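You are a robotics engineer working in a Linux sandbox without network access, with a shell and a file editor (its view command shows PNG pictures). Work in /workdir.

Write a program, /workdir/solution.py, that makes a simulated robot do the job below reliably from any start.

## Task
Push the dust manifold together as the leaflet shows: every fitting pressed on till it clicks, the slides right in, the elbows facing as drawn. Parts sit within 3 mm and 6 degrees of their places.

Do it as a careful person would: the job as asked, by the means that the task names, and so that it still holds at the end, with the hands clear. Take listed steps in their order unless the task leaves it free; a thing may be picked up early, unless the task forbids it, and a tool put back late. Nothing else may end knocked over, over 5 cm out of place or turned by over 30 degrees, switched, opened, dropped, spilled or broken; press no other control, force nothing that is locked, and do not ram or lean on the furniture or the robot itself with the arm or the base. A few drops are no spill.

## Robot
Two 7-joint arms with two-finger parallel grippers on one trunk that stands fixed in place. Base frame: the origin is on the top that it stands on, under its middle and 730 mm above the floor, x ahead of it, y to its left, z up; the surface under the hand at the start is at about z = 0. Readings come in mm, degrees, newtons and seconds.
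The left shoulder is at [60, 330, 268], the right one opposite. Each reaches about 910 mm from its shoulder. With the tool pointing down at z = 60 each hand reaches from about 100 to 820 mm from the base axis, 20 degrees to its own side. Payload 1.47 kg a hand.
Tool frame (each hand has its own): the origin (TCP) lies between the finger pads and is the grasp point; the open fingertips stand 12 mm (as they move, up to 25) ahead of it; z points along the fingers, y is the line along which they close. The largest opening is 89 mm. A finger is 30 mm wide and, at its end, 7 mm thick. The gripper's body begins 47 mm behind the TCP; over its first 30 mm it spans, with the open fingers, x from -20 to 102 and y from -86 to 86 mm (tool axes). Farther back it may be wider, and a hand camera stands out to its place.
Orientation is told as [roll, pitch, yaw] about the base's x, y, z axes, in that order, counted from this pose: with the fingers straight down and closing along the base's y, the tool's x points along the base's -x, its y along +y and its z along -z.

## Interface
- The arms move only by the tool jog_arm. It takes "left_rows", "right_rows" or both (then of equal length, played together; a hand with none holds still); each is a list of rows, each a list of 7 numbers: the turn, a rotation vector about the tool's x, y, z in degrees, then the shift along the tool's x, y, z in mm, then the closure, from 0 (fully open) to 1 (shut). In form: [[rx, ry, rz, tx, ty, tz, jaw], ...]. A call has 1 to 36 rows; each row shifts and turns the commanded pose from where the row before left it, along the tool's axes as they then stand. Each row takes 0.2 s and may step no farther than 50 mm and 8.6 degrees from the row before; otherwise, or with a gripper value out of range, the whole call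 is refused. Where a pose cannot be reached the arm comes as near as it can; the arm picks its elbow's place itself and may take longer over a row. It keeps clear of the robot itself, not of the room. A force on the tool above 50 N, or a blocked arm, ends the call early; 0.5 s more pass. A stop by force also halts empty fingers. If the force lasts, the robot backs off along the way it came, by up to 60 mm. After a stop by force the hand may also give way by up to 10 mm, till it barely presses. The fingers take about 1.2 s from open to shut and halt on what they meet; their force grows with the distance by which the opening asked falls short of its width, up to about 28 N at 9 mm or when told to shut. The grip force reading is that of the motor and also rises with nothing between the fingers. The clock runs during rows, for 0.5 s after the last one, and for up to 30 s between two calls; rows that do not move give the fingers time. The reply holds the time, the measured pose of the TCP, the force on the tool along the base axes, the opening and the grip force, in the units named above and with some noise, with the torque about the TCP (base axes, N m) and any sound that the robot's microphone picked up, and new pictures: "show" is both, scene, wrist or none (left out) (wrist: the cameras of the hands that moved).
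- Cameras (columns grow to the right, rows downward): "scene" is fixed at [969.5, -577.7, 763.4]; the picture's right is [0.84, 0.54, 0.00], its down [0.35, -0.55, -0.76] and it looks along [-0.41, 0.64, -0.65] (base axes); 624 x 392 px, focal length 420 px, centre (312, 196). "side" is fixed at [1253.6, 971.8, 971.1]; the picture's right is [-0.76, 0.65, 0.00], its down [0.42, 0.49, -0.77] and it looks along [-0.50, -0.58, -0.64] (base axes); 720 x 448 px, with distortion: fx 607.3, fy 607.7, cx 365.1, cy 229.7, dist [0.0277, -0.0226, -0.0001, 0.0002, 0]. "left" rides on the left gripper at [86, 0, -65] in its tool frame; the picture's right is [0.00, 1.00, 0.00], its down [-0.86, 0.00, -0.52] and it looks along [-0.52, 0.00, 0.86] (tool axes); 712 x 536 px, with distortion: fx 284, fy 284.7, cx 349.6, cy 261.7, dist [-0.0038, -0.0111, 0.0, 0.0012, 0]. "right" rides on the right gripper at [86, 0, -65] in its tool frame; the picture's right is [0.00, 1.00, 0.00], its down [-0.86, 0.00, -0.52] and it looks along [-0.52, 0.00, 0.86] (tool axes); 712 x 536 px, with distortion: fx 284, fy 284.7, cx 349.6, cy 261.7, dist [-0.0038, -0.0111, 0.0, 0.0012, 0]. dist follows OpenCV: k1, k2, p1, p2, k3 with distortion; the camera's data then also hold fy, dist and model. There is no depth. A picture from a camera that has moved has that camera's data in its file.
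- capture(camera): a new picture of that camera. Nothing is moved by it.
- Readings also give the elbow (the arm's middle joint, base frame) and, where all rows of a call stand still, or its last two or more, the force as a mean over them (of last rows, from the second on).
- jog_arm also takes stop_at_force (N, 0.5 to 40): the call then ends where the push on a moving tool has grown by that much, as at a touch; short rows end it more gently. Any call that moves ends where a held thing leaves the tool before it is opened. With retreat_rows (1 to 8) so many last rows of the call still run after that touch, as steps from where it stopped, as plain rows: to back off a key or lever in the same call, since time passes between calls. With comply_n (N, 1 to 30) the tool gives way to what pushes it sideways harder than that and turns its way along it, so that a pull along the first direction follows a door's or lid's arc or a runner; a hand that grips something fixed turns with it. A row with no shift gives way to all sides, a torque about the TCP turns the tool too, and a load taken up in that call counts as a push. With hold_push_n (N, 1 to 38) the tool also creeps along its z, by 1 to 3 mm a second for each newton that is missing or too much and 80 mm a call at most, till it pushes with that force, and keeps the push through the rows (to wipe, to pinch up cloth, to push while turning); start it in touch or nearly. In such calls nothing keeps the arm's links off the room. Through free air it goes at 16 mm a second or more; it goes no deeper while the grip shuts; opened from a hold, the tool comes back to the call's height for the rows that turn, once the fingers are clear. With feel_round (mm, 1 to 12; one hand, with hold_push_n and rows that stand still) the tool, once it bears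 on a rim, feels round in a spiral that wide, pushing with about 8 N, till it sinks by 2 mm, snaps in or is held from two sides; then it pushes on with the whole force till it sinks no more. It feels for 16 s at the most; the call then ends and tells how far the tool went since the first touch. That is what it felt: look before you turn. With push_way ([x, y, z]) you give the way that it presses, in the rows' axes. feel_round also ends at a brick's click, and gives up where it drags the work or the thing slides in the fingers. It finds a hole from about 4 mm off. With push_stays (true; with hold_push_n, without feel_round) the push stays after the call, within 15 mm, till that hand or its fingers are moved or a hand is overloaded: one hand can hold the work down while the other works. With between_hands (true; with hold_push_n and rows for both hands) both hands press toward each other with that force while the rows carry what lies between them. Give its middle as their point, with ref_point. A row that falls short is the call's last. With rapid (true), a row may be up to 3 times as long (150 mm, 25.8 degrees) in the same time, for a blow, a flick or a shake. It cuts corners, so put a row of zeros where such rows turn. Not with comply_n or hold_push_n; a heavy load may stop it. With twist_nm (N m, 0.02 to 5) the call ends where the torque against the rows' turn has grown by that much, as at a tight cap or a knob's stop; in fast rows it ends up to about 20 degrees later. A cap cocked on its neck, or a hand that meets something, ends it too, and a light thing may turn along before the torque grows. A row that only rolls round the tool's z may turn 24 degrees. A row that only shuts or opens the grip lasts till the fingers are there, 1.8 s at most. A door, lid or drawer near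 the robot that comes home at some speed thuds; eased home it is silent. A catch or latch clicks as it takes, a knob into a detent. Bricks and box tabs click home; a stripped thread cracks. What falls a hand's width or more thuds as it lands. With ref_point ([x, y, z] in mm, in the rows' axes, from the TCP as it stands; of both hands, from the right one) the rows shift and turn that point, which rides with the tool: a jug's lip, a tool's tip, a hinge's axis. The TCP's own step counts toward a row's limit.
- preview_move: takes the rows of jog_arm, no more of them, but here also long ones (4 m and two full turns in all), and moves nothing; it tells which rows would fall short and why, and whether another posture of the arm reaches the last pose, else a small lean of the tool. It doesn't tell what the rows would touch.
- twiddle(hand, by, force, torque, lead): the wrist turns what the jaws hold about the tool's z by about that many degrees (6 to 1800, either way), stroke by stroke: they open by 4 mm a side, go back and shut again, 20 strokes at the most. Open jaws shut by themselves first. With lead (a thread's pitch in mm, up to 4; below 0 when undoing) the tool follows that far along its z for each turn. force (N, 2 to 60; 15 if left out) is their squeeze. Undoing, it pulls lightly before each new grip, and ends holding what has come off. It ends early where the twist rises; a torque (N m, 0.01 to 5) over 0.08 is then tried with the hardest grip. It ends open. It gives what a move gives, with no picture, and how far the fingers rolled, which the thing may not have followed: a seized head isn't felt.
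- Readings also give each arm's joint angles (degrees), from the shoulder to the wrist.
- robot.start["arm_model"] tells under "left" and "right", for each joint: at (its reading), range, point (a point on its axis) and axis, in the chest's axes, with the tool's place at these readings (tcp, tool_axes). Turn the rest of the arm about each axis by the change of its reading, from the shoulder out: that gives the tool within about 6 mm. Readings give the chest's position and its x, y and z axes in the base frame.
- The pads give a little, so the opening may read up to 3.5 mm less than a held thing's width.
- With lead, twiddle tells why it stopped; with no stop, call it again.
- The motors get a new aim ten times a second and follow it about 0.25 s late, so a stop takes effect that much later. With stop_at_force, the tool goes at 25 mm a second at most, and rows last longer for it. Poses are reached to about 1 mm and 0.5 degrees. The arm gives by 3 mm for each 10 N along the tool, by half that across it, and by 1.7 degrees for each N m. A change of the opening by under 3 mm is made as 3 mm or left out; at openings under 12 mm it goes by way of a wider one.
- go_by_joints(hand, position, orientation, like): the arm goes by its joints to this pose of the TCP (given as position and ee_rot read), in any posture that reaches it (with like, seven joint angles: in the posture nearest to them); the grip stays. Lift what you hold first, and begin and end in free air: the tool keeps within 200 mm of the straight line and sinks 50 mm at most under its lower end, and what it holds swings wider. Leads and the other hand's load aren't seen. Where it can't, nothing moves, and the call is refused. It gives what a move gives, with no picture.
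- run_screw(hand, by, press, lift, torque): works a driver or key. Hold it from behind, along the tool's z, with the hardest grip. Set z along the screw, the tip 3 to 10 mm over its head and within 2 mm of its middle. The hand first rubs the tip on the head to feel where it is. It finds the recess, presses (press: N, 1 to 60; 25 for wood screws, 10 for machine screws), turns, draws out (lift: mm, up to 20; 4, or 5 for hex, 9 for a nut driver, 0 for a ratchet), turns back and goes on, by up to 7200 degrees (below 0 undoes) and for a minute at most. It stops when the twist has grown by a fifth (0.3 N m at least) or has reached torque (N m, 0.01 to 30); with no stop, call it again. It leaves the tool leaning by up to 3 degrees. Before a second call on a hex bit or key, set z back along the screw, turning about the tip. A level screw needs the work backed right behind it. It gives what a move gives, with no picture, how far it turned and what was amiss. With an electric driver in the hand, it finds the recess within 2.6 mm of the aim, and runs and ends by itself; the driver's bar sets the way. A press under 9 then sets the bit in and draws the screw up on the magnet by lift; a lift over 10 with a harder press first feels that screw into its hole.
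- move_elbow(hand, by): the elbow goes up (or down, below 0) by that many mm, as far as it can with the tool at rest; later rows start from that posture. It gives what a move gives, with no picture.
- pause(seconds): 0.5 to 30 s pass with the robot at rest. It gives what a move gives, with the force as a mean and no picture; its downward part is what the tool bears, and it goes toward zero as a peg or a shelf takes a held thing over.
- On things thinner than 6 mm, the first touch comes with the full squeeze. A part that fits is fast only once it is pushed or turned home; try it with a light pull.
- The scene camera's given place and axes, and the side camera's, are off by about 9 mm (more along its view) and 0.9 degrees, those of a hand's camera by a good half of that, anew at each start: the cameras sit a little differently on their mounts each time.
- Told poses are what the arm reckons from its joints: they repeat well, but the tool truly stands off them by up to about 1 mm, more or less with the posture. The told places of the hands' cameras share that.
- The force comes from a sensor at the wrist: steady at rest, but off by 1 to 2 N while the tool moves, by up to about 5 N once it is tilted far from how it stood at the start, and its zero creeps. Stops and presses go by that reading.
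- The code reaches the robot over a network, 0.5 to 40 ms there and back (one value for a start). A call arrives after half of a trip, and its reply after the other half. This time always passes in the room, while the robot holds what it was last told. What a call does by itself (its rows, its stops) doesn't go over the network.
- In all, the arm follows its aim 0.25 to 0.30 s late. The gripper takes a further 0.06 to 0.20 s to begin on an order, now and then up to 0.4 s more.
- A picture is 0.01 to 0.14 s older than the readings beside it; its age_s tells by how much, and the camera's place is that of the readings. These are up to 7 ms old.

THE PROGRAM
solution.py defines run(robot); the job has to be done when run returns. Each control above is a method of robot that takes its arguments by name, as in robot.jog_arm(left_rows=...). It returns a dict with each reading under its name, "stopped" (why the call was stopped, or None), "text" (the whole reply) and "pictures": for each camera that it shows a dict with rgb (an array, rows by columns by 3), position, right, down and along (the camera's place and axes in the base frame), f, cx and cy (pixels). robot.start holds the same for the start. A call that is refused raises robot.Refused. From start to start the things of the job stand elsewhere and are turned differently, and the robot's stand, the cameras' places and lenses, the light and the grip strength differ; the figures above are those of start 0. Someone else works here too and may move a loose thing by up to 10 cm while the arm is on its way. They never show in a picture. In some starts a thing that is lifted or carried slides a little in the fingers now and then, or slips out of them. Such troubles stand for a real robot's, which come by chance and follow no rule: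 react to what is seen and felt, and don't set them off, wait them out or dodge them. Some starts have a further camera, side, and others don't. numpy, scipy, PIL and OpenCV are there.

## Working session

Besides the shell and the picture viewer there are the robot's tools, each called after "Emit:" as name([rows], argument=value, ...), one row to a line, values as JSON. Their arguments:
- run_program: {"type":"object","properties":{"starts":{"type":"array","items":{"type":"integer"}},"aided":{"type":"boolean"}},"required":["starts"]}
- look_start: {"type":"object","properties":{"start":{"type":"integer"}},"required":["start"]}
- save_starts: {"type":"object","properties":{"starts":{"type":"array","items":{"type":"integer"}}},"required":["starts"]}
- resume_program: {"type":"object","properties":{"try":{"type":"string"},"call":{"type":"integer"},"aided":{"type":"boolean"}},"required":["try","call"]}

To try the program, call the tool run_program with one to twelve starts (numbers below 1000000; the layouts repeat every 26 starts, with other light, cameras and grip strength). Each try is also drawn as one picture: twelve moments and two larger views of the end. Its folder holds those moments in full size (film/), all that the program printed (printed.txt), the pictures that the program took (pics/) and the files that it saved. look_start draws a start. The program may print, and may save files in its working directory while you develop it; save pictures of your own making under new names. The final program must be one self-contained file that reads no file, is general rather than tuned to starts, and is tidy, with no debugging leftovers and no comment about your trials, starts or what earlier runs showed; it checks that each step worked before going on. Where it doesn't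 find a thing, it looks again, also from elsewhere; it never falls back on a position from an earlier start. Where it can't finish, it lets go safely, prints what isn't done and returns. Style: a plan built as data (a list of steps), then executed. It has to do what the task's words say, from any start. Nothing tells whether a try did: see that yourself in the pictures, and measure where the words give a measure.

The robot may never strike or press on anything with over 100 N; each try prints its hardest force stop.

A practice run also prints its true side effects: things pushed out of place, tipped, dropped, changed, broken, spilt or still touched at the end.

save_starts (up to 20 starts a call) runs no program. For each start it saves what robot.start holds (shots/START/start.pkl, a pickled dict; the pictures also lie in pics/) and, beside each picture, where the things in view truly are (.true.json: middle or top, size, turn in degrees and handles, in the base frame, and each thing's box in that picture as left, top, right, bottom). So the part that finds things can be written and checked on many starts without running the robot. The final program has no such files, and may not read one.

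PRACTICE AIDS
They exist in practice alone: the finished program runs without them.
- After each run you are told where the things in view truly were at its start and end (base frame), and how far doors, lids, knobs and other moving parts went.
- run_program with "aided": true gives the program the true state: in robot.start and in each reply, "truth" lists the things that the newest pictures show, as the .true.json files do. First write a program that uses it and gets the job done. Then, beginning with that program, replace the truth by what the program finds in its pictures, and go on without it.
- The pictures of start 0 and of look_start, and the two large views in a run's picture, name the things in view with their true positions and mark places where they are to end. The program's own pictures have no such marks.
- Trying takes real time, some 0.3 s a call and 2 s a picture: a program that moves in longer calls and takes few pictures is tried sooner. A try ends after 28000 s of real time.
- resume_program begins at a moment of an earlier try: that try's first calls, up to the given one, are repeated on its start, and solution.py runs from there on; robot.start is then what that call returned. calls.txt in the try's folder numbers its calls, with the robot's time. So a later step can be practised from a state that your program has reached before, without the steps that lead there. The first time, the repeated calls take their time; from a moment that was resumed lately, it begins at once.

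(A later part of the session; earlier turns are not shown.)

```bash
cd /workdir && wc -l src/*.py && cat src/a_geometry.py src/b_shapes.py src/c_things.py
```

```text
  105 src/a_geometry.py
  196 src/b_shapes.py
  150 src/c_things.py
  160 src/d_body.py
  235 src/e_arm.py
  240 src/f_vision.py
  104 src/g_find.py
  247 src/h_bench.py
  263 src/i_plan.py
 1700 total
"""Assembles the dust manifold.

Lengths are in mm and angles in degrees; a pose is a 4 x 4 matrix. Every part has its origin in the
middle of its underside and z up as it sits in the finished manifold. The chamber's front, with the
labels, is its -y side.
"""
from collections import Counter
from contextlib import suppress
from copy import copy
from dataclasses import dataclass, field, replace
from functools import cache, cached_property
from itertools import combinations, combinations_with_replacement, compress, product

import cv2
import numpy as np
from scipy.sparse.csgraph import dijkstra
from scipy.spatial import ConvexHull, cKDTree
from scipy.spatial.distance import cdist
from scipy.spatial.transform import Rotation

X, Y, Z = np.eye(3)


# ---------------------------------------------------------------- poses

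def unit(v):
    v = np.asarray(v, float)
    return v / np.maximum(np.linalg.norm(v, axis=-1, keepdims=True), 1e-9)


def turn(rotvec):
    return Rotation.from_rotvec(rotvec, degrees=True).as_matrix()


def rotvec_of(rotation):
    return Rotation.from_matrix(rotation).as_rotvec(degrees=True)


def pose(place=(0, 0, 0), rotation=np.eye(3)):
    """One pose, or a stack of them from stacks of places and rotations."""
    place, rotation = np.asarray(place, float), np.asarray(rotation, float)
    out = np.zeros(np.broadcast_shapes(place.shape[:-1], rotation.shape[:-2]) + (4, 4))
    out[..., :3, :3], out[..., :3, 3], out[..., 3, 3] = rotation, place, 1
    return out


def inverse(frame):
    back = np.swapaxes(frame[..., :3, :3], -1, -2)
    return pose(-(back @ frame[..., :3, 3:])[..., 0], back)


def carry(frame, points):
    """Points given in a frame (or in each of a stack of frames), as seen from outside it."""
    points = np.asarray(points, float)
    if points.ndim == 1:
        return frame[..., :3, :3] @ points + frame[..., :3, 3]
    return points @ np.swapaxes(frame[..., :3, :3], -1, -2) + frame[..., None, :3, 3]


def shifted(frame, by):
    return pose(by) @ frame


def turned_about(point, rotvec):
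    rotation = turn(rotvec)
    return pose(point - rotation @ point, rotation)


def swing(source, target):
    """The shortest rotation that takes one direction to another."""
    axis = np.cross(source, target)
    angle = np.degrees(np.arctan2(np.linalg.norm(axis), np.dot(source, target)))
    return turn(unit(axis + 1e-7 * np.cross(source, [.3, .8, .5])) * angle)


def angle_between(a, b):
    return np.degrees(np.arccos(np.clip(np.sum(unit(a) * unit(b), axis=-1), -1, 1)))


def level(azimuth):
    """The level direction at an azimuth."""
    azimuth = np.radians(azimuth)
    return np.stack([np.cos(azimuth), np.sin(azimuth), 0 * azimuth], -1)


def azimuth_of(v):
    return np.degrees(np.arctan2(v[..., 1], v[..., 0]))


def spread(count):
    """Directions spread evenly over the sphere."""
    z = 1 - (2 * np.arange(count) + 1) / count
    return level(137.508 * np.arange(count)) * np.sqrt(1 - z * z)[:, None] + z[:, None] * Z


def between(start, end, spacing):
    """Points evenly spaced between two points, without these."""
    start, end = np.asarray(start, float), np.asarray(end, float)
    count = max(1, int(np.linalg.norm(end - start) / spacing + .47))
    return start + (end - start) * ((np.arange(count) + .5) / count)[:, None]


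def evenly(rows, count):
    """So many rows taken evenly from an array."""
    return rows[((np.arange(count) + .5) * len(rows) / max(count, 1)).astype(int)]


# ---------------------------------------------------------------- shapes

SPACING = 3.0

# A paint is a range each of ln(red / green), ln(green / blue) and the mean ln of the three.
PAINTS = {
    "red": ((.66, 9), (-.2, .5), (2.6, 9)),
    "yellow": ((.08, .7), (.72, 9), (3.3, 9)),
    "blue": ((-9, -.22), (-9, -.2), (3.0, 9)),
    "green": ((-9, -.22), (.15, 9), (3.0, 9)),
    "white": ((-.13, .17), (-.12, .2), (4.85, 9)),
    "grey": ((-.2, .14), (-.2, .13), (3.2, 5.1)),
    "dark": ((-.3, .25), (-.3, .25), (0, 4.15)),
    "wood": ((.12, .38), (.2, .55), (4.8, 9)),
    "paper": ((.01, .19), (.07, .27), (4.6, 9)),
    "peg": ((.22, .48), (.27, .62), (4.3, 9)),
}


class Tube:
    """A wall drawn as (radius, height, paint) corners and turned about z.

    With bend = (height, radius) the axis curves through a quarter turn toward +x from that height on.
    A corner's paint is that of the side which starts at it; a side without paint lies hidden.
    """
    CELL, BORDER = .125, 4

    def __init__(self, wall, place=(0, 0, 0), bend=None):
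        self.frame, self.bend = pose(place), bend
        corners = np.array([corner[:2] for corner in wall], float)
        self.foot = corners[:, 1].min() - self.BORDER
        size = (corners.max(0) + self.BORDER - [0, self.foot]) / self.CELL
        filled = np.zeros(size[::-1].astype(int), np.uint8)
        cv2.fillPoly(filled, [np.round((corners - [0, self.foot]) / self.CELL).astype(np.int32)], 1)
        self.solid = cv2.distanceTransform(filled, cv2.DIST_L2, 5) * self.CELL > .3
        self.creases, self.skin, self.bands = [], [], []
        for (*corner, paint), after, before in zip(wall, np.roll(corners, -1, 0), wall[-1:] + wall[:-1]):
            if corner[0] > 0 and (paint or before[2]):
                points, out, axis = self.ring(*corner)
                self.creases.append((points, np.cross(axis, out)))
            wider, higher = unit(after - corner)
            for radius, height in between(corner, after, SPACING) if paint else []:
                points, out, axis = self.ring(radius, height)
                self.skin.append((points, higher * out - wider * axis, paint))
                if higher > .5:
                    self.bands.append([*self.axis_at(height)[0], *axis, radius, -wider / higher])
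        points = np.vstack([patch[0] for patch in self.skin + self.creases])
        self.low, self.high = points.min(0), points.max(0)

    def axis_at(self, height):
        if self.bend is None or height <= self.bend[0]:
            return height * Z, Z
        start, radius = self.bend
        angle = min((height - start) / radius, np.pi / 2)
        axis = np.sin(angle) * X + np.cos(angle) * Z
        centre = radius * (1 - np.cos(angle)) * X + (start + radius * np.sin(angle)) * Z
        return centre + (height - start - radius * angle) * axis, axis

    def ring(self, radius, height):
        centre, axis = self.axis_at(height)
        count = max(3, int(2 * np.pi * radius / SPACING))
        flat = level((np.arange(count) + height % 1) * 360 / count)
        out = flat[:, :1] * np.cross(Y, axis) + flat[:, 1:2] * Y
        return centre + radius * out, out, axis

    def inside(self, points):
        x, y, z = np.moveaxis(points, -1, 0)
        if self.bend is not None:
            start, radius = self.bend
            x, z = x - radius, z - start
            angle = np.clip(np.arctan2(z + x, z - x) + np.pi / 4, 0, np.pi / 2)
            cos, sin = np.cos(angle), np.sin(angle)
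            x, z = x * cos - z * sin + radius, x * sin + z * cos + start + radius * angle
        rows, columns = self.solid.shape
        row = np.clip((z - self.foot) / self.CELL + .5, 0, rows - 1).astype(np.int32)
        return self.solid[row, np.minimum(np.sqrt(x * x + y * y) / self.CELL + .5, columns - 1).astype(np.int32)]


class Block:
    """A box, perhaps with a bore along z. Lines, where given, are seen on it in place of its twelve edges."""

    def __init__(self, low, high, paint, bore=0.0, lines=None, frame=np.eye(4), spacing=SPACING):
        self.low, self.high, self.bore, self.frame = np.array(low, float), np.array(high, float), bore, frame
        self.creases, self.skin, self.bands = [], [], []
        corners = list(product(*zip(low, high)))
        if lines is None:
            lines = [(a, b) for a, b in combinations(corners, 2) if np.count_nonzero(np.subtract(a, b)) == 1]
        for start, end in [join for line in lines for join in zip(line, line[1:])]:
            points = between(start, end, spacing)
            self.creases.append((points, np.tile(unit(np.subtract(end, start)), (len(points), 1))))
        paints = [paint] * 3 if isinstance(paint, str) else paint
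        for axis, (end, sign) in product(range(3), ((self.low, -1), (self.high, 1))):
            grid = [[end[i]] if i == axis else between([low[i]], [high[i]], spacing)[:, 0] for i in range(3)]
            points = np.array(list(product(*grid)))
            points = points[np.hypot(points[:, 0], points[:, 1]) >= bore]
            self.skin.append((points, np.tile(sign * np.eye(3)[axis], (len(points), 1)), paints[axis]))

    def inside(self, points):
        hit = points[..., 0] ** 2 + points[..., 1] ** 2 > (self.bore + .3) ** 2 if self.bore else True
        for i in range(3):
            hit = hit & (points[..., i] > self.low[i] + .3) & (points[..., i] < self.high[i] - .3)
        return hit


class Shape:
    """Solid pieces joined into one thing, with the edges and the painted skin that a camera can see."""
    SIGHTS = spread(150)
    SKETCH_EDGES, SKETCH_SKIN = 48, 20

    def __init__(self, *pieces):
        self.pieces = [(piece, inverse(piece.frame)) for piece in pieces]

        def gathered(name):
            pairs = [(carry(piece.frame, patch[0]), patch[1] @ piece.frame[:3, :3].T)
                     for piece in pieces for patch in getattr(piece, name)]
            return [np.vstack(column) for column in zip(*pairs)]

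        self.creases, self.tangents = gathered("creases")
        self.bands = np.array([[*carry(piece.frame, band[:3]), *piece.frame[:3, :3] @ band[3:6], *band[6:]]
                               for piece in pieces for band in piece.bands]).reshape(-1, 8)
        points, normals = gathered("skin")
        paints = np.concatenate([np.full(len(patch[0]), list(PAINTS).index(patch[2]) if patch[2] in PAINTS else -1)
                                 for piece in pieces for patch in piece.skin])
        bare = ~np.any([piece.inside(carry(local, points + .9 * normals)) for piece, local in self.pieces], 0)
        self.points, self.normals, self.paints = points[bare], normals[bare], paints[bare]
        self.cloud = np.vstack([self.points, self.creases])
        self.low, self.high = self.cloud.min(0), self.cloud.max(0)
        self.middle = (self.low + self.high) / 2
        self.radius = np.linalg.norm(self.cloud - self.middle, axis=1).max()
        self.hull = self.cloud[np.unique((spread(300) @ self.cloud.T).argmax(1))]
        self.sketches = {}

    @cached_property
    def tree(self):
        return cKDTree(self.cloud)

    def joined(self, other, at):
        """This shape with another fixed on it."""
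        added = [copy(piece) for piece, _ in other.pieces]
        for piece in added:
            piece.frame = at @ piece.frame
        return Shape(*(piece for piece, _ in self.pieces), *added)

    def painted(self, paint):
        return self.points[self.paints == list(PAINTS).index(paint)]

    def hides(self, points, eye):
        """Whether the shape lies between each of the points and the eye."""
        hidden = np.zeros(len(points), bool)
        for piece, local in self.pieces:
            starts = carry(local, points)
            rays = unit(carry(local, eye) - starts) + 1e-9
            to_low, to_high = (piece.low + .3 - starts) / rays, (piece.high - .3 - starts) / rays
            near, far = np.maximum(np.minimum(to_low, to_high).max(1), 0), np.maximum(to_low, to_high).min(1)
            cross = (far > near) & ~hidden
            if cross.any():
                depths = near[cross, None] + (far - near)[cross, None] * np.linspace(.1, 1, 36) ** 1.5 - .1
                hidden[cross] = piece.inside((starts[cross, None] + depths[..., None] * rays[cross, None]).astype("f")).any(1)
        return hidden

    def edges(self, eye, count):
        """Points and tangents of the creases and outlines that the eye sees, out of about so many in all."""
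        centre, axis, radius, slope = np.split(self.bands, [3, 6, 7], axis=1)
        height = np.sum((eye - centre) * axis, axis=1, keepdims=True)
        toward = eye - centre - height * axis
        cos = (radius - slope * height) / np.maximum(np.linalg.norm(toward, axis=1, keepdims=True), 1e-6)
        cos = np.where(abs(cos) < .97, cos, np.nan)
        ahead, aside = cos * unit(toward), np.sqrt(1 - cos ** 2) * np.cross(axis, unit(toward))
        outs = ahead + aside, ahead - aside
        points = np.vstack([self.creases] + [centre + radius * out for out in outs])
        tangents = np.vstack([self.tangents] + [unit(axis - slope * out) for out in outs])
        chosen = np.flatnonzero(abs(np.sum(unit(eye - points) * tangents, axis=1)) < .96)
        chosen = evenly(chosen, min(count, len(chosen)))
        chosen = chosen[~self.hides(points[chosen], eye)]
        return points[chosen], tangents[chosen]

    def skin(self, eye, count):
        """Points and paints of the skin that the eye sees, out of so many spread evenly over what faces it."""
        facing = np.sum(unit(eye - self.points) * self.normals, axis=1)
        area = np.cumsum(np.where((facing > .3) & (self.paints >= 0), facing, 1e-9))
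        chosen = np.searchsorted(area, area[-1] * (np.arange(count) + .5) / count)
        chosen = chosen[~self.hides(self.points[chosen] + .3 * self.normals[chosen], eye) & (self.paints[chosen] >= 0)]
        return self.points[chosen], self.paints[chosen]

    def sketch(self, directions):
        """For each direction, a fixed number of edge points and tangents, and of skin points and paints."""
        sights, which = np.unique((directions @ self.SIGHTS.T).argmax(1), return_inverse=True)
        for sight in set(sights) - set(self.sketches):
            eye = self.middle + self.SIGHTS[sight] * (300 + 2 * self.radius)
            edges, skin = self.edges(eye, 4 * self.SKETCH_EDGES), self.skin(eye, 3 * self.SKETCH_SKIN)
            if not len(edges[0]) or not len(skin[0]):
                edges, skin = (self.creases, self.tangents), (self.points, np.maximum(self.paints, 0))
            self.sketches[sight] = [evenly(a, self.SKETCH_EDGES) for a in edges] + [evenly(a, self.SKETCH_SKIN) for a in skin]
        return [np.stack(column)[which] for column in zip(*(self.sketches[sight] for sight in sights))]


# ---------------------------------------------------------------- the things on the bench

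# How strongly a fit resists each shift and turn: a thing is either free or stays level on the bench.
FREE, LEVEL = (.05, .05, .05, .02, .02, .02), (.05, .05, 1e9, 1e9, 1e9, .05)

# The chamber's ports as x, y and pipe radius, and the heights at which things sit on them.
PORTS = {"red": (-100, -42, 20), "yellow": (5, -42, 16), "blue": (105, -42, 12.5),
         "cap": (-50, 52, 18), "adaptor": (60, 52, 22.5)}
DECK, FLANGE, STUB, SOCKET, PLATE_TOP, SLOT = 55, 63, 14, 15, 29, (19.6, 24.1)
RISER_LENGTHS = {"red": 84, "yellow": 69, "blue": 54}
ELBOW_FACINGS = {"red": 180, "yellow": -90, "blue": 0}
SIZES = {"red": "large", "yellow": "medium", "blue": "small"}


@dataclass(eq=False)
class Thing:
    name: str
    shape: Shape
    pose: np.ndarray = None
    stiffness: tuple = LEVEL

    @property
    def middle(self):
        return carry(self.pose, self.shape.middle)


@dataclass(eq=False)
class Part(Thing):
    """A loose part. Its seat is its pose on the chamber; sides tells how many turns about z look alike, 0 for all."""
    stiffness: tuple = FREE
    kind: str = ""
    colour: str = ""
    radius: float = 0.0
    sides: int = 1
    seat: np.ndarray = None
    handles: tuple = ()
    leads: list = field(default_factory=list)
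    fitted: bool = False

    @property
    def is_round(self):
        return self.sides == 0


@dataclass
class Handle:
    """A place where a part can be pinched, along any of some directions."""
    centre: tuple
    width: float
    directions: np.ndarray
    cost: float = 0.0


def outline(half_x, half_y, z):
    return [(-half_x, -half_y, z), (half_x, -half_y, z), (half_x, half_y, z), (-half_x, half_y, z), (-half_x, -half_y, z)]


def socket(radius, paint):
    """The inside and the outside of a socket, from its floor round its lip."""
    return [(radius + 1, STUB, paint), (radius + 1, 0, paint), (radius + 3.5, 0, paint)]


def chamber_shape():
    box = Block((-150, -90, 0), (150, 90, DECK), ("any", "any", "wood"), lines=[outline(150, 90, DECK)])
    return Shape(box, *(Tube([(0, DECK, None), (r + 6, DECK, "dark"), (r + 6, FLANGE, "dark"), (r, FLANGE, "white"),
                              (r, FLANGE + STUB, "white"), (r - 2.7, FLANGE + STUB, "any"), (r - 2.7, FLANGE, None),
                              (0, FLANGE, None)], (x, y, 0)) for x, y, r in PORTS.values()))


def leaflet_shape():
    lines = [[(-210, 0, 0), (210, 0, 0), (210, 0, 305), (-210, 0, 305), (-210, 0, 0)]]
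    lines += [[(-201, 0, z), (201, 0, z)] for z in (145, 279)] + [[(x, 0, 9), (x, 0, 279)] for x in (-100, 0, 100)]
    return Shape(Block((-210, 0, 0), (210, 3, 305), "paper", lines=lines, frame=pose(rotation=turn(-30 * X)), spacing=6),
                 Block((-210, 0, 0), (210, 193, 2), "paper", spacing=6,
                       lines=[[(-210, 0, 2), (-210, 193, 2), (210, 193, 2), (210, 0, 2)]]))


def board_shape():
    return Shape(Block((-125, -155, 0), (125, 155, 9), ("any", "any", "grey"), lines=[outline(125, 155, 9)]))


def pegs_shape():
    return Shape(*(Tube([(0, 9, None), (r, 9, "any"), (r, 22, "peg"), (0, 22, None)], (x, y, 0))
                   for x, y, r in ((60, 0, 14.5), (-60, -40, 10.5), (60, -100, 7))))


def cap_shape(r):
    return Shape(Tube([(0, STUB, "green"), *socket(r, "green"), (r + 3.5, 20, "green"), (0, 20, None)]))


def adaptor_shape(r):
    return Shape(Tube([*socket(r, "dark"), (r + 3.5, SOCKET, "dark"), (23, 17, "dark"), (16.8, 41, "dark"),
                       (16.5, 66, "dark"), (14.3, 66, "dark"), (14.3, 41, None), (20.5, STUB, None)]))


def gate_shape(r, paint):
    top = PLATE_TOP + STUB
    return Shape(Tube([*socket(r, paint), (r + 3.5, 14.5, None), (r, 14.5, None), (r, PLATE_TOP, paint), (r, top, paint),
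                       (r - 2.3, top, paint), (r - 2.3, PLATE_TOP, None), (r - 2.3, STUB, None)]),
                 Block((-r - 8, -r - 8, 14.5), (r + 8, r + 8, PLATE_TOP), paint, bore=r - 2.3))


def slide_shape(r, paint):
    side, end = r + 2, r + 17
    edge = [(-side, -end, 4.2), (side, -end, 4.2), (side, end - 4, 4.2), (side - 2, end, 2), (2 - side, end, 2),
            (-side, end - 4, 4.2), (-side, -end, 4.2)]
    return Shape(Block((-side, -end, 0), (side, end, 4.2), "white", lines=[edge]),
                 Block((-7, .5 - end, 4.2), (7, 16 - end, 22), paint))


def riser_shape(r, length, paint):
    return Shape(Tube([*socket(r, "white"), (r + 3.5, SOCKET, "white"), (r, 20, "white"), (r, 22.4, paint), (r, 32, "white"),
                       (r, length, "white"), (r - 2.5, length, "any"), (r - 2.5, 32, None), (r - 2.5, STUB, None)]))


def elbow_shape(r):
    ring = 19 + (r + 3) * np.pi / 2
    return Shape(Tube([*socket(r, "grey"), (r + 3.5, SOCKET, "grey"), (r, 19, "grey"), (r, ring - .4, "dark"),
                       (r + 1.5, ring - .4, "dark"), (r + 1.5, ring + 11.6, "dark"), (r - 3, ring + 11.6, "dark"),
                       (r - 3, ring, None), (r - 3, STUB, None)], bend=(19, r + 3)))


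def all_parts():
    """The loose parts by name."""
    def part(kind, name, shape, port, height, handles, colour=None, sides=0, yaw=0, ahead=0):
        x, y, radius = PORTS[port]
        return Part(name, shape, kind=kind, colour=colour or port, radius=radius, sides=sides, handles=handles,
                    seat=pose((x, y - ahead, FLANGE + height), turn(yaw * Z)))

    round_z = level(np.arange(0, 180, 15))
    parts = [part("cap", "cap", cap_shape(18), "cap", 0, [Handle(12 * Z, 43, [Y])], "green"),
             part("adaptor", "adaptor", adaptor_shape(22.5), "adaptor", 0,
                  [Handle(53 * Z, 33.3, [Y]), Handle(8 * Z, 52, [Y], 1)], "dark")]
    for colour, size in SIZES.items():
        r, length = PORTS[colour][2], RISER_LENGTHS[colour]
        knob, mouth = (0, -r - 9, 14), (r + 9, 0, r + 22)
        parts += [
            part("gate", f"{colour} gate", gate_shape(r, colour), colour, 0,
                 [Handle(22 * Z, 2 * r + 16, [X, Y]), Handle(36 * Z, 2 * r, round_z[::2], .5)], sides=4),
            part("slide", f"{colour} slide", slide_shape(r, colour), colour, 19.8,
                 [Handle(knob, 14, [X]), Handle(knob, 15.5, [Y], .3), Handle((0, -r - 9, 2), 2 * r + 4, [X], 3)], sides=1, ahead=13),
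            part("riser", f"{size} riser", riser_shape(r, length, colour), colour, PLATE_TOP,
                 [Handle((length - 15) * Z, 2 * r, [Y]), Handle((length / 2 + 6) * Z, 2 * r, [Y]),
                  Handle(8 * Z, 2 * r + 7, [Y], 1.5)]),
            part("elbow", f"{size} elbow", elbow_shape(r), colour, PLATE_TOP + length - STUB,
                 [Handle(8 * Z, 2 * r + 7, round_z), Handle((5.75, 0, 19), 2 * r + 18.5, [X], .5),
                  Handle(mouth, 2 * r + 3, round_z @ turn(90 * Y), 1)], "dark", 1, ELBOW_FACINGS[colour])]
    return {part.name: part for part in parts}
```

```bash
cd /workdir && cat src/d_body.py src/e_arm.py
```

```text
# ---------------------------------------------------------------- the robot's body

WIDEST = 89.0
TOOL_DOWN = np.diag([-1.0, 1.0, -1.0])
HAND_CAMERA = pose((86, 0, -65), np.array([[0, 1, 0], [-.8549, 0, -.5189], [-.5189, 0, .8549]]).T)


def balls_at(centres, radius):
    """Balls are rows of x, y, z and radius."""
    centres = np.asarray(centres, float)
    return np.concatenate([centres, np.broadcast_to(radius, centres.shape[:-1])[..., None]], -1)


def balls_in(low, high, radius):
    """Balls that fill a box and bulge a little over its faces."""
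    inset = .8 * radius
    grid = [np.linspace(a + inset, b - inset, 1 + int(np.ceil((b - a - 2 * inset) / (2 * radius))))
            for a, b in zip(low, high)]
    return balls_at(list(product(*grid)), radius)


def carry_balls(frame, balls):
    return balls_at(carry(frame, balls[:, :3]), balls[:, 3])


def gap_between(these, those):
    """The least gap between two sets of balls; the first may be a stack of sets."""
    apart = cdist(these[..., :3].reshape(-1, 3), those[:, :3]) - those[:, 3]
    return (apart.min(1).reshape(these.shape[:-1]) - these[..., 3]).min(-1)


def fingertip(opening):
    """How far the fingertips stand ahead of the TCP."""
    return np.sqrt(55 ** 2 - (opening / 2 - 9) ** 2) - 30


PAD = np.vstack([balls_in((-15, 0, -12), (15, 7, 0), 2.2), balls_in((-15, 0, -40), (15, 7, -12), 4.38),
                 balls_in((-9, 7, -48), (9, 15, -10), 5)])
PALM = np.vstack([balls_in((-24, -53, -80), (24, 53, -48), 11), balls_in((-35, -53, -160), (35, 53, -80), 24),
                  balls_at(between((30, 0, -126), (84, 0, -90), 14), 12),
                  balls_at([(94, 0, -83), (-46, 0, -92), (-46, 0, -111), (0, 0, -175)], [25, 21, 21, 52])])


@cache
def gripper_balls(opening):
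    """The gripper in the tool's frame."""
    root = np.array([0, opening / 2, fingertip(opening)])
    hinge, knuckle = root + (0, 10, -47), root + (0, 38, -79)
    links = np.vstack([between(hinge, knuckle, 8), [knuckle], between(knuckle, (0, 35, -91), 14),
                       between(hinge, (0, 20, -76), 14) + 6 * X, between(hinge, (0, 20, -76), 14) - 6 * X])
    finger = np.vstack([PAD + [*root, 0], balls_at(links, 10)])
    return np.vstack([finger, finger * [1, -1, 1, 1], PALM])


def rough_gripper_balls(opening):
    """A few large balls that hold the gripper."""
    side, tip = opening / 2, fingertip(opening)
    half = np.array([(0, side + 5, tip - 11, 20), (0, side + 8, tip - 38, 22), (0, side + 30, tip - 75, 25),
                     (0, 28, -72, 37), (0, 25, -120, 48)])
    middle = [(94, 0, -83, 26), (60, 0, -108, 22), (-42, 0, -101, 30), (0, 0, -170, 55)]
    return np.vstack([half, half * [1, -1, 1, 1], middle])


def mast_balls():
    """The camera mast that stands between the arms."""
    return np.vstack([balls_at([(-10, 0, 20), (0, 0, 65), (-50, 0, 75), (-95, 0, 75)], 54),
                      balls_at(between((-20, 0, 100), (-190, 0, 900), 30), 36)])


class Linkage:
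    """One arm's kinematics. Postures are stacks of seven joint angles."""
    COUNTS, GIRTHS = [5, 1, 2, 7, 2, 3], [55, 66, 60, 52, 50, 50]

    def __init__(self, model, chest):
        self.rest, self.limits = np.array(model["at"]), np.array(model["range"]).T + [[4], [-4]]
        self.points, self.axes = carry(chest, model["point"]), unit(model["axis"]) @ chest[:3, :3].T
        self.tool = chest @ pose(model["tcp"], Rotation.from_matrix(np.transpose(model["tool_axes"])).as_matrix())
        self.twists = np.zeros((7, 4, 4))
        self.twists[:, :3, :3] = np.cross(np.eye(3), self.axes[:, None])
        self.twists[:, :3, 3] = np.cross(self.points, self.axes)
        self.limits[1, 3] = 147
        self.shoulder = self.points[0]
        self.column = balls_at(between(self.shoulder * [1, 1, 0], self.shoulder, 30), 58)
        low, high = (-140, -45, -80, 15, -170, -60, 0), (140, 100, 80, 145, 170, 170, 0)
        self.samples = np.random.default_rng(0).uniform(low, high, (40000, 7))
        self.sample_tools = self.forward(self.samples)[0]
        self.finder = cKDTree(self.bearing(self.sample_tools))

    @staticmethod
    def bearing(tools):
        return np.hstack([tools[:, :3, 3] - 247 * tools[:, :3, 2], 200 * tools[:, :3, 2]])

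    def forward(self, postures):
        """The tool's pose, and a point and the axis of each joint."""
        angles = np.radians(postures - self.rest)[..., None, None]
        turns = np.eye(4) + np.sin(angles) * self.twists + (1 - np.cos(angles)) * (self.twists @ self.twists)
        for i in range(1, 7):
            turns[..., i, :, :] = turns[..., i - 1, :, :] @ turns[..., i, :, :]
        points = (turns[..., :3, :3] @ self.points[..., None])[..., 0] + turns[..., :3, 3]
        return turns[..., 6, :, :] @ self.tool, points, (turns[..., :3, :3] @ self.axes[..., None])[..., 0]

    def solve(self, targets, postures, rounds=14):
        """The postures near the given ones that put the tool at the targets, and which of them get there."""
        for _ in range(rounds):
            tools, points, axes = self.forward(postures)
            miss = np.hstack([(targets[..., :3, 3] - tools[:, :3, 3]) / 5,
                              rotvec_of(targets[..., :3, :3] @ np.swapaxes(tools[:, :3, :3], 1, 2))])
            rates = np.dstack([np.cross(axes, tools[:, None, :3, 3] - points) * np.radians(1 / 5), axes])
            step = (rates @ np.linalg.solve(np.swapaxes(rates, 1, 2) @ rates + 1e-3 * np.eye(6), miss[..., None]))[..., 0]
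            postures = np.clip(postures + step / np.maximum(1, abs(step).max(1, keepdims=True) / 25), *self.limits)
        return postures, np.linalg.norm(miss, axis=1) < .1

    def guesses(self, targets, count):
        """For each target, so many sampled postures that come near it."""
        nearest = self.finder.query(self.bearing(targets), count)[1]
        roll = np.swapaxes(self.sample_tools[nearest, :3, :3], -1, -2) @ targets[:, None, :3, :3]
        postures = self.samples[nearest]
        postures[..., 6] = azimuth_of(roll[..., 0]) * np.sign(self.axes[6] @ self.tool[:3, 2])
        return postures

    def strain(self, postures):
        """Grows with a twisted, stretched or nearly singular posture, and near the ends of the joints."""
        slack = np.minimum(postures - self.limits[0], self.limits[1] - postures)
        return (np.maximum(15 - slack, 0).sum(-1) / 8 + abs(postures[..., 2]) / 60 + abs(postures[..., 4]) / 120
                + np.maximum(30 - abs(postures[..., 5]), 0) / 10 + np.maximum(-20 - postures[..., 1], 0) / 10
                + np.maximum(55 - postures[..., 3], 0) / 12)

    def balls(self, postures):
        """The tool's pose, and the moving links as balls."""
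        tools, points, axes = self.forward(postures)
        shoulder, upper, elbow, wrist, flange = (points[..., i, :] for i in (1, 2, 3, 5, 6))
        forearm = wrist + .75 * np.sum((elbow - wrist) * axes[..., 4, :], -1, keepdims=True) * axes[..., 4, :]
        chain = np.stack([shoulder, upper, elbow, forearm, wrist, flange - 97 * tools[..., :3, 2], flange], -2)
        links = [balls_at(chain[..., i, :] * (1 - part) + chain[..., i + 1, :] * part, self.GIRTHS[i])
                 for i, count in enumerate(self.COUNTS) for part in np.arange(count) / count]
        inward = -81 * np.sign(self.shoulder[1]) * axes[..., 1, :]
        housings = [shoulder + inward + part * (upper - shoulder) for part in (0, .2, .4)]
        housings += [joint + aside * axes[..., i, :] for i, joint in ((3, elbow), (5, wrist), (5, .7 * wrist + .3 * forearm))
                     for aside in (-45, 45)]
        return tools, np.stack([balls_at(centre, 52) for centre in housings] + links, -2)


class Obstacles:
    """Everything below a floor, and a cloud of points on the things that stand above it."""

    def __init__(self, things, floor=0.0):
        points = np.vstack([floor * Z] + [carry(thing.pose, thing.shape.cloud) for thing in things])
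        self.floor, self.tree = floor, cKDTree(points[points[:, 2] >= floor], balanced_tree=False, compact_nodes=False)

    def gap(self, balls, enough=30.0):
        """The least gap to a set of balls, or to each of a stack of sets, as far as it is under enough."""
        radii = balls.reshape(-1, *balls.shape[-2:])[0, :, 3]
        gaps = np.minimum(balls[..., 2] - radii - self.floor, enough)
        for group in (radii <= 5, (radii > 5) & (radii <= 26), radii > 26):
            if group.any():
                apart = self.tree.query(balls[..., group, :3], distance_upper_bound=radii[group].max() + enough)[0]
                gaps[..., group] = np.minimum(gaps[..., group], apart - radii[group])
        return gaps.min(-1)


# ---------------------------------------------------------------- moving the arms

class Halt(Exception):
    """What was under way cannot go on as planned."""


class Rig:
    """The robot, its latest readings and what it has to keep clear of."""

    def __init__(self, robot):
        self.robot, self.reading, self.clicks = robot, robot.start, 0
        self.obstacles = Obstacles([])
        self.arms = [Arm(self, "left"), Arm(self, "right")]

    def look(self, camera):
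        picture = self.robot.capture(camera=camera.name)["pictures"][camera.name]
        return View(picture, camera, np.vstack([mast_balls()] + [arm.outline() for arm in self.arms]))

    def call(self, control, **arguments):
        try:
            self.reading = getattr(self.robot, control)(**arguments)
        except self.robot.Refused as refusal:
            raise Halt(f"{control} was refused: {refusal}") from None
        self.clicks += any(sound in str(self.reading.get("heard")) for sound in ("snap", "click"))
        return self.reading["stopped"]


class Arm:
    MARGIN = 22.0

    def __init__(self, rig, side):
        self.rig, self.side = rig, side
        chest = pose(rig.reading["chest position"], np.transpose(rig.reading["chest axes"]))
        self.linkage = Linkage(rig.reading["arm_model"][side], chest)
        self.aim, self.jaw = self.tool, 0.0
        self.load = np.zeros((0, 4))
        self.camera = Camera(side)
        self.parked = False

    def read(self, name):
        return np.array(self.rig.reading[f"{self.side}_{name}"], float)

    @property
    def tool(self):
        return pose(self.read("position"), Rotation.from_euler("xyz", self.read("ee_rot"), True).as_matrix() @ TOOL_DOWN)

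    @property
    def posture(self):
        return self.read("joint angles")

    @property
    def opening(self):
        return float(np.clip(self.read("opening"), 0, WIDEST))

    @property
    def other(self):
        return next(arm for arm in self.rig.arms if arm is not self)

    def hand_balls(self):
        return np.vstack([rough_gripper_balls(self.opening), self.load])

    def balls(self, posture=None):
        tool, links = self.linkage.balls(self.posture if posture is None else posture)
        return np.vstack([self.linkage.column, links, carry_balls(tool, self.hand_balls())])

    def outline(self):
        """The arm as it stands, in balls fine enough to tell what it hides."""
        links = self.linkage.balls(self.posture)[1]
        return np.vstack([self.linkage.column, links, carry_balls(self.tool, gripper_balls(self.opening))])

    def clearance(self, postures, hand, others=None, touching=False):
        """The least gap in each posture between the arm, with these balls as its hand, and everything else.

        With touching, the hand need only keep clear of the robot.
        """
        tools, links = self.linkage.balls(postures)
        hand = carry_balls(tools, hand)
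        moving = np.concatenate([links, hand], 1)
        fixed = np.vstack([mast_balls(), self.other.linkage.column if others is None else others])
        apart = np.linalg.norm(hand[:, :, None, :3] - links[:, None, 9:17, :3], axis=-1)
        return np.min([4 * self.rig.obstacles.gap(links[:, :3]), self.rig.obstacles.gap((links if touching else moving)[:, 3:]),
                       gap_between(moving, fixed), gap_between(np.concatenate([links[:, -5:], hand], 1), self.linkage.column),
                       (apart - hand[:, :, None, 3] - links[:, None, 9:17, 3]).min((1, 2))], 0)

    def postures_for(self, targets, hand, others=None, least=4.0, tries=6, touching=False):
        """For each target the least strained clear posture and its cost, which is infinite if there is none."""
        guesses = self.linkage.guesses(targets, tries)
        guesses[:, 0, :6] = self.posture[:6]
        postures, reached = self.linkage.solve(np.repeat(targets, tries, 0), guesses.reshape(-1, 7))
        costs = np.full(len(postures), np.inf)
        if reached.any():
            gaps = self.clearance(postures[reached], hand, others, touching)
            costs[reached] = np.where(gaps < least, np.inf, self.linkage.strain(postures[reached]) - gaps / 30 + 1)
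        costs = (costs + self.travel(postures, self.posture) / 250).reshape(-1, tries)
        best = np.arange(len(targets)), costs.argmin(1)
        return postures.reshape(-1, tries, 7)[best], costs[best]

    @staticmethod
    def travel(a, b):
        return np.linalg.norm((a - b) * [1, 1, .8, .8, .5, .5, .3], axis=-1)

    def way_to(self, goal):
        """A short chain of postures from here to the goal whose straight joins are all clear."""
        start, hand, others = self.posture, self.hand_balls(), self.other.balls()
        ends = np.stack([start, goal])
        end_gaps = self.clearance(ends, hand, others)

        def clear(postures):
            wanted = (end_gaps - 2 + .8 * self.travel(postures[:, None], ends)).min(1)
            return self.clearance(postures, hand, others) > np.minimum(wanted, self.MARGIN)

        def joined(a, b):
            steps = a + (b - a) * np.linspace(0, 1, 3 + int(self.travel(a, b) / 1.5))[1:-1, None]
            return clear(steps[::5]).all() and clear(steps).all()

        if joined(start, goal):
            return [goal]
        chance = np.random.default_rng(0)
        for count, scatter in ((150, 12), (400, 30)):
            nodes = start + (goal - start) * np.clip(chance.uniform(-.3, 1.3, (count, 1)), 0, 1)
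            nodes += (chance.normal(0, scatter, (count, 7)) - [0, scatter, 0, 0, 0, 0, 0]) * chance.uniform(.3, 1.3, (count, 1))
            nodes = np.clip(nodes, *self.linkage.limits)
            nodes = np.vstack([ends, nodes[clear(nodes) & (nodes[:, 1] > -60)]])
            lengths, checked = self.travel(nodes[:, None], nodes) + 12, set()
            for _ in range(count):
                before = dijkstra(lengths, indices=1, return_predecessors=True)[1]
                chain = [0]
                while before[chain[-1]] >= 0:
                    chain.append(before[chain[-1]])
                for a, b in zip(chain, chain[1:]):
                    if (a, b) not in checked and not joined(nodes[a], nodes[b]):
                        lengths[a, b] = lengths[b, a] = 0
                        break
                    checked.add((a, b))
                else:
                    if len(chain) > 1:
                        return list(nodes[chain[1:]])
        raise Halt(f"the {self.side} arm finds no clear way")

    def hops(self, start, end):
        """A straight join cut into pieces over which the tool stays near its chord."""
        places = self.linkage.forward(np.linspace(start, end, 13))[0][:, :3, 3]
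        bulge = np.linalg.norm(places - np.linspace(places[0], places[-1], 13), axis=1).max()
        if bulge < 130 and places[:, 2].min() > places[[0, -1], 2].min() - 30:
            return [end]
        return self.hops(start, (start + end) / 2) + self.hops((start + end) / 2, end)

    def go(self, target, posture=None):
        """Goes through free air to a pose of the tool."""
        if posture is None:
            (posture,), (cost,) = self.postures_for(target[None], self.hand_balls(), self.other.balls(), tries=16)
            if cost == np.inf:
                raise Halt(f"the {self.side} arm has no posture for its goal")
        if abs(posture - self.posture).max() < .3:
            return
        way = [self.posture] + self.way_to(posture)
        self.parked = False
        hops = [hop for start, end in zip(way, way[1:]) for hop in self.hops(start, end)]
        for hop in hops:
            tool = target if hop is hops[-1] else self.linkage.forward(hop)[0]
            angles = Rotation.from_matrix(tool[:3, :3] @ TOOL_DOWN).as_euler("xyz", True)
            stopped = self.rig.call("go_by_joints", hand=self.side, position=tool[:3, 3].tolist(),
                                    orientation=angles.tolist(), like=hop.tolist())
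            self.aim = self.tool if stopped else tool
            if np.linalg.norm(self.tool[:3, 3] - tool[:3, 3]) > 8:
                raise Halt(f"the {self.side} arm fell short: {stopped}")

    def go_to_posture(self, posture):
        self.go(self.linkage.forward(posture)[0], posture)

    def park(self):
        """Folds the arm away, as far to its own side as it can swing."""
        rests = np.array([(inward, -30, 0, 118, 0, 92, self.posture[6]) for inward in range(-60, 61, 10)], float)
        sweeps = np.linspace(self.posture, rests, 20).reshape(-1, 7)
        shoulders = self.rig.obstacles.gap(self.linkage.balls(sweeps)[1][:, :3]).reshape(20, -1)
        free = self.clearance(rests, self.hand_balls(), self.other.balls()) > self.MARGIN
        for rest in rests[free & (shoulders.min(0) >= np.minimum(shoulders[0], 8))]:
            if not self.parked:
                with suppress(Halt):
                    self.go_to_posture(rest)
                    self.parked = True

    def jog(self, rows, **options):
        return self.rig.call("jog_arm", **{f"{self.side}_rows": [[*map(float, row), self.jaw] for row in rows]}, **options)

    def move(self, target, step=14.0, **options):
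        """Goes straight to a pose of the tool; tells why it stopped early, if it did."""
        change = inverse(self.aim) @ target
        rotvec, shift = rotvec_of(change[:3, :3]), change[:3, 3]
        count = int(np.clip(np.ceil(max(np.linalg.norm(shift) / step, np.linalg.norm(rotvec) / 5)), 1, 36))
        rows = [[*rotvec / count, *turn(-rotvec * i / count) @ shift / count] for i in range(count)]
        stopped = self.jog(rows, **options)
        self.aim = self.tool if stopped or "comply_n" in options else target
        return stopped

    def open_to(self, opening):
        jaw = 1 - float(np.clip(opening, 0, WIDEST)) / WIDEST
        if jaw != self.jaw:
            self.jaw = jaw
            self.jog([np.zeros(6)])

    def press(self, way, force, **options):
        """Pushes along a direction with the tool otherwise at rest."""
        stopped = self.jog(np.zeros((5, 6)), hold_push_n=force, push_way=(self.tool[:3, :3].T @ way).tolist(), **options)
        self.aim = self.tool
        return stopped

    def look(self):
        return self.rig.look(self.camera)

    def look_round(self):
        """Pictures all round from where the hand is, with only its wrist turning."""
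        views = []
        for roll in sorted((-120, 0, 120), reverse=bool(self.posture[6] > 0)):
            with suppress(Halt):
                self.go_to_posture(np.append(self.posture[:6], roll))
                views.append(self.look())
        return views

    def look_at(self, target, directions, distance):
        """Takes a picture of a point along one of the directions, the first if it can; None if it can take none."""
        gaze = HAND_CAMERA[:3, :3] @ unit([0, -.3, 1])
        rolls = np.arange(0, 360, 30)[:, None]
        rotations = np.vstack([turn(rolls * unit(d)) @ swing(gaze, unit(d)) for d in directions])
        tools = pose(target - rotations @ (distance * gaze + HAND_CAMERA[:3, 3]), rotations)
        postures, costs = self.postures_for(tools, self.hand_balls(), self.other.balls(), least=self.MARGIN, tries=4)
        costs += np.arange(len(tools)) // len(rolls) * .4 + self.travel(postures, self.posture) / 120
        for i in np.argsort(costs)[:3]:
            if costs[i] < np.inf:
                with suppress(Halt):
                    self.go(tools[i], postures[i])
                    return self.look()
        return None
```

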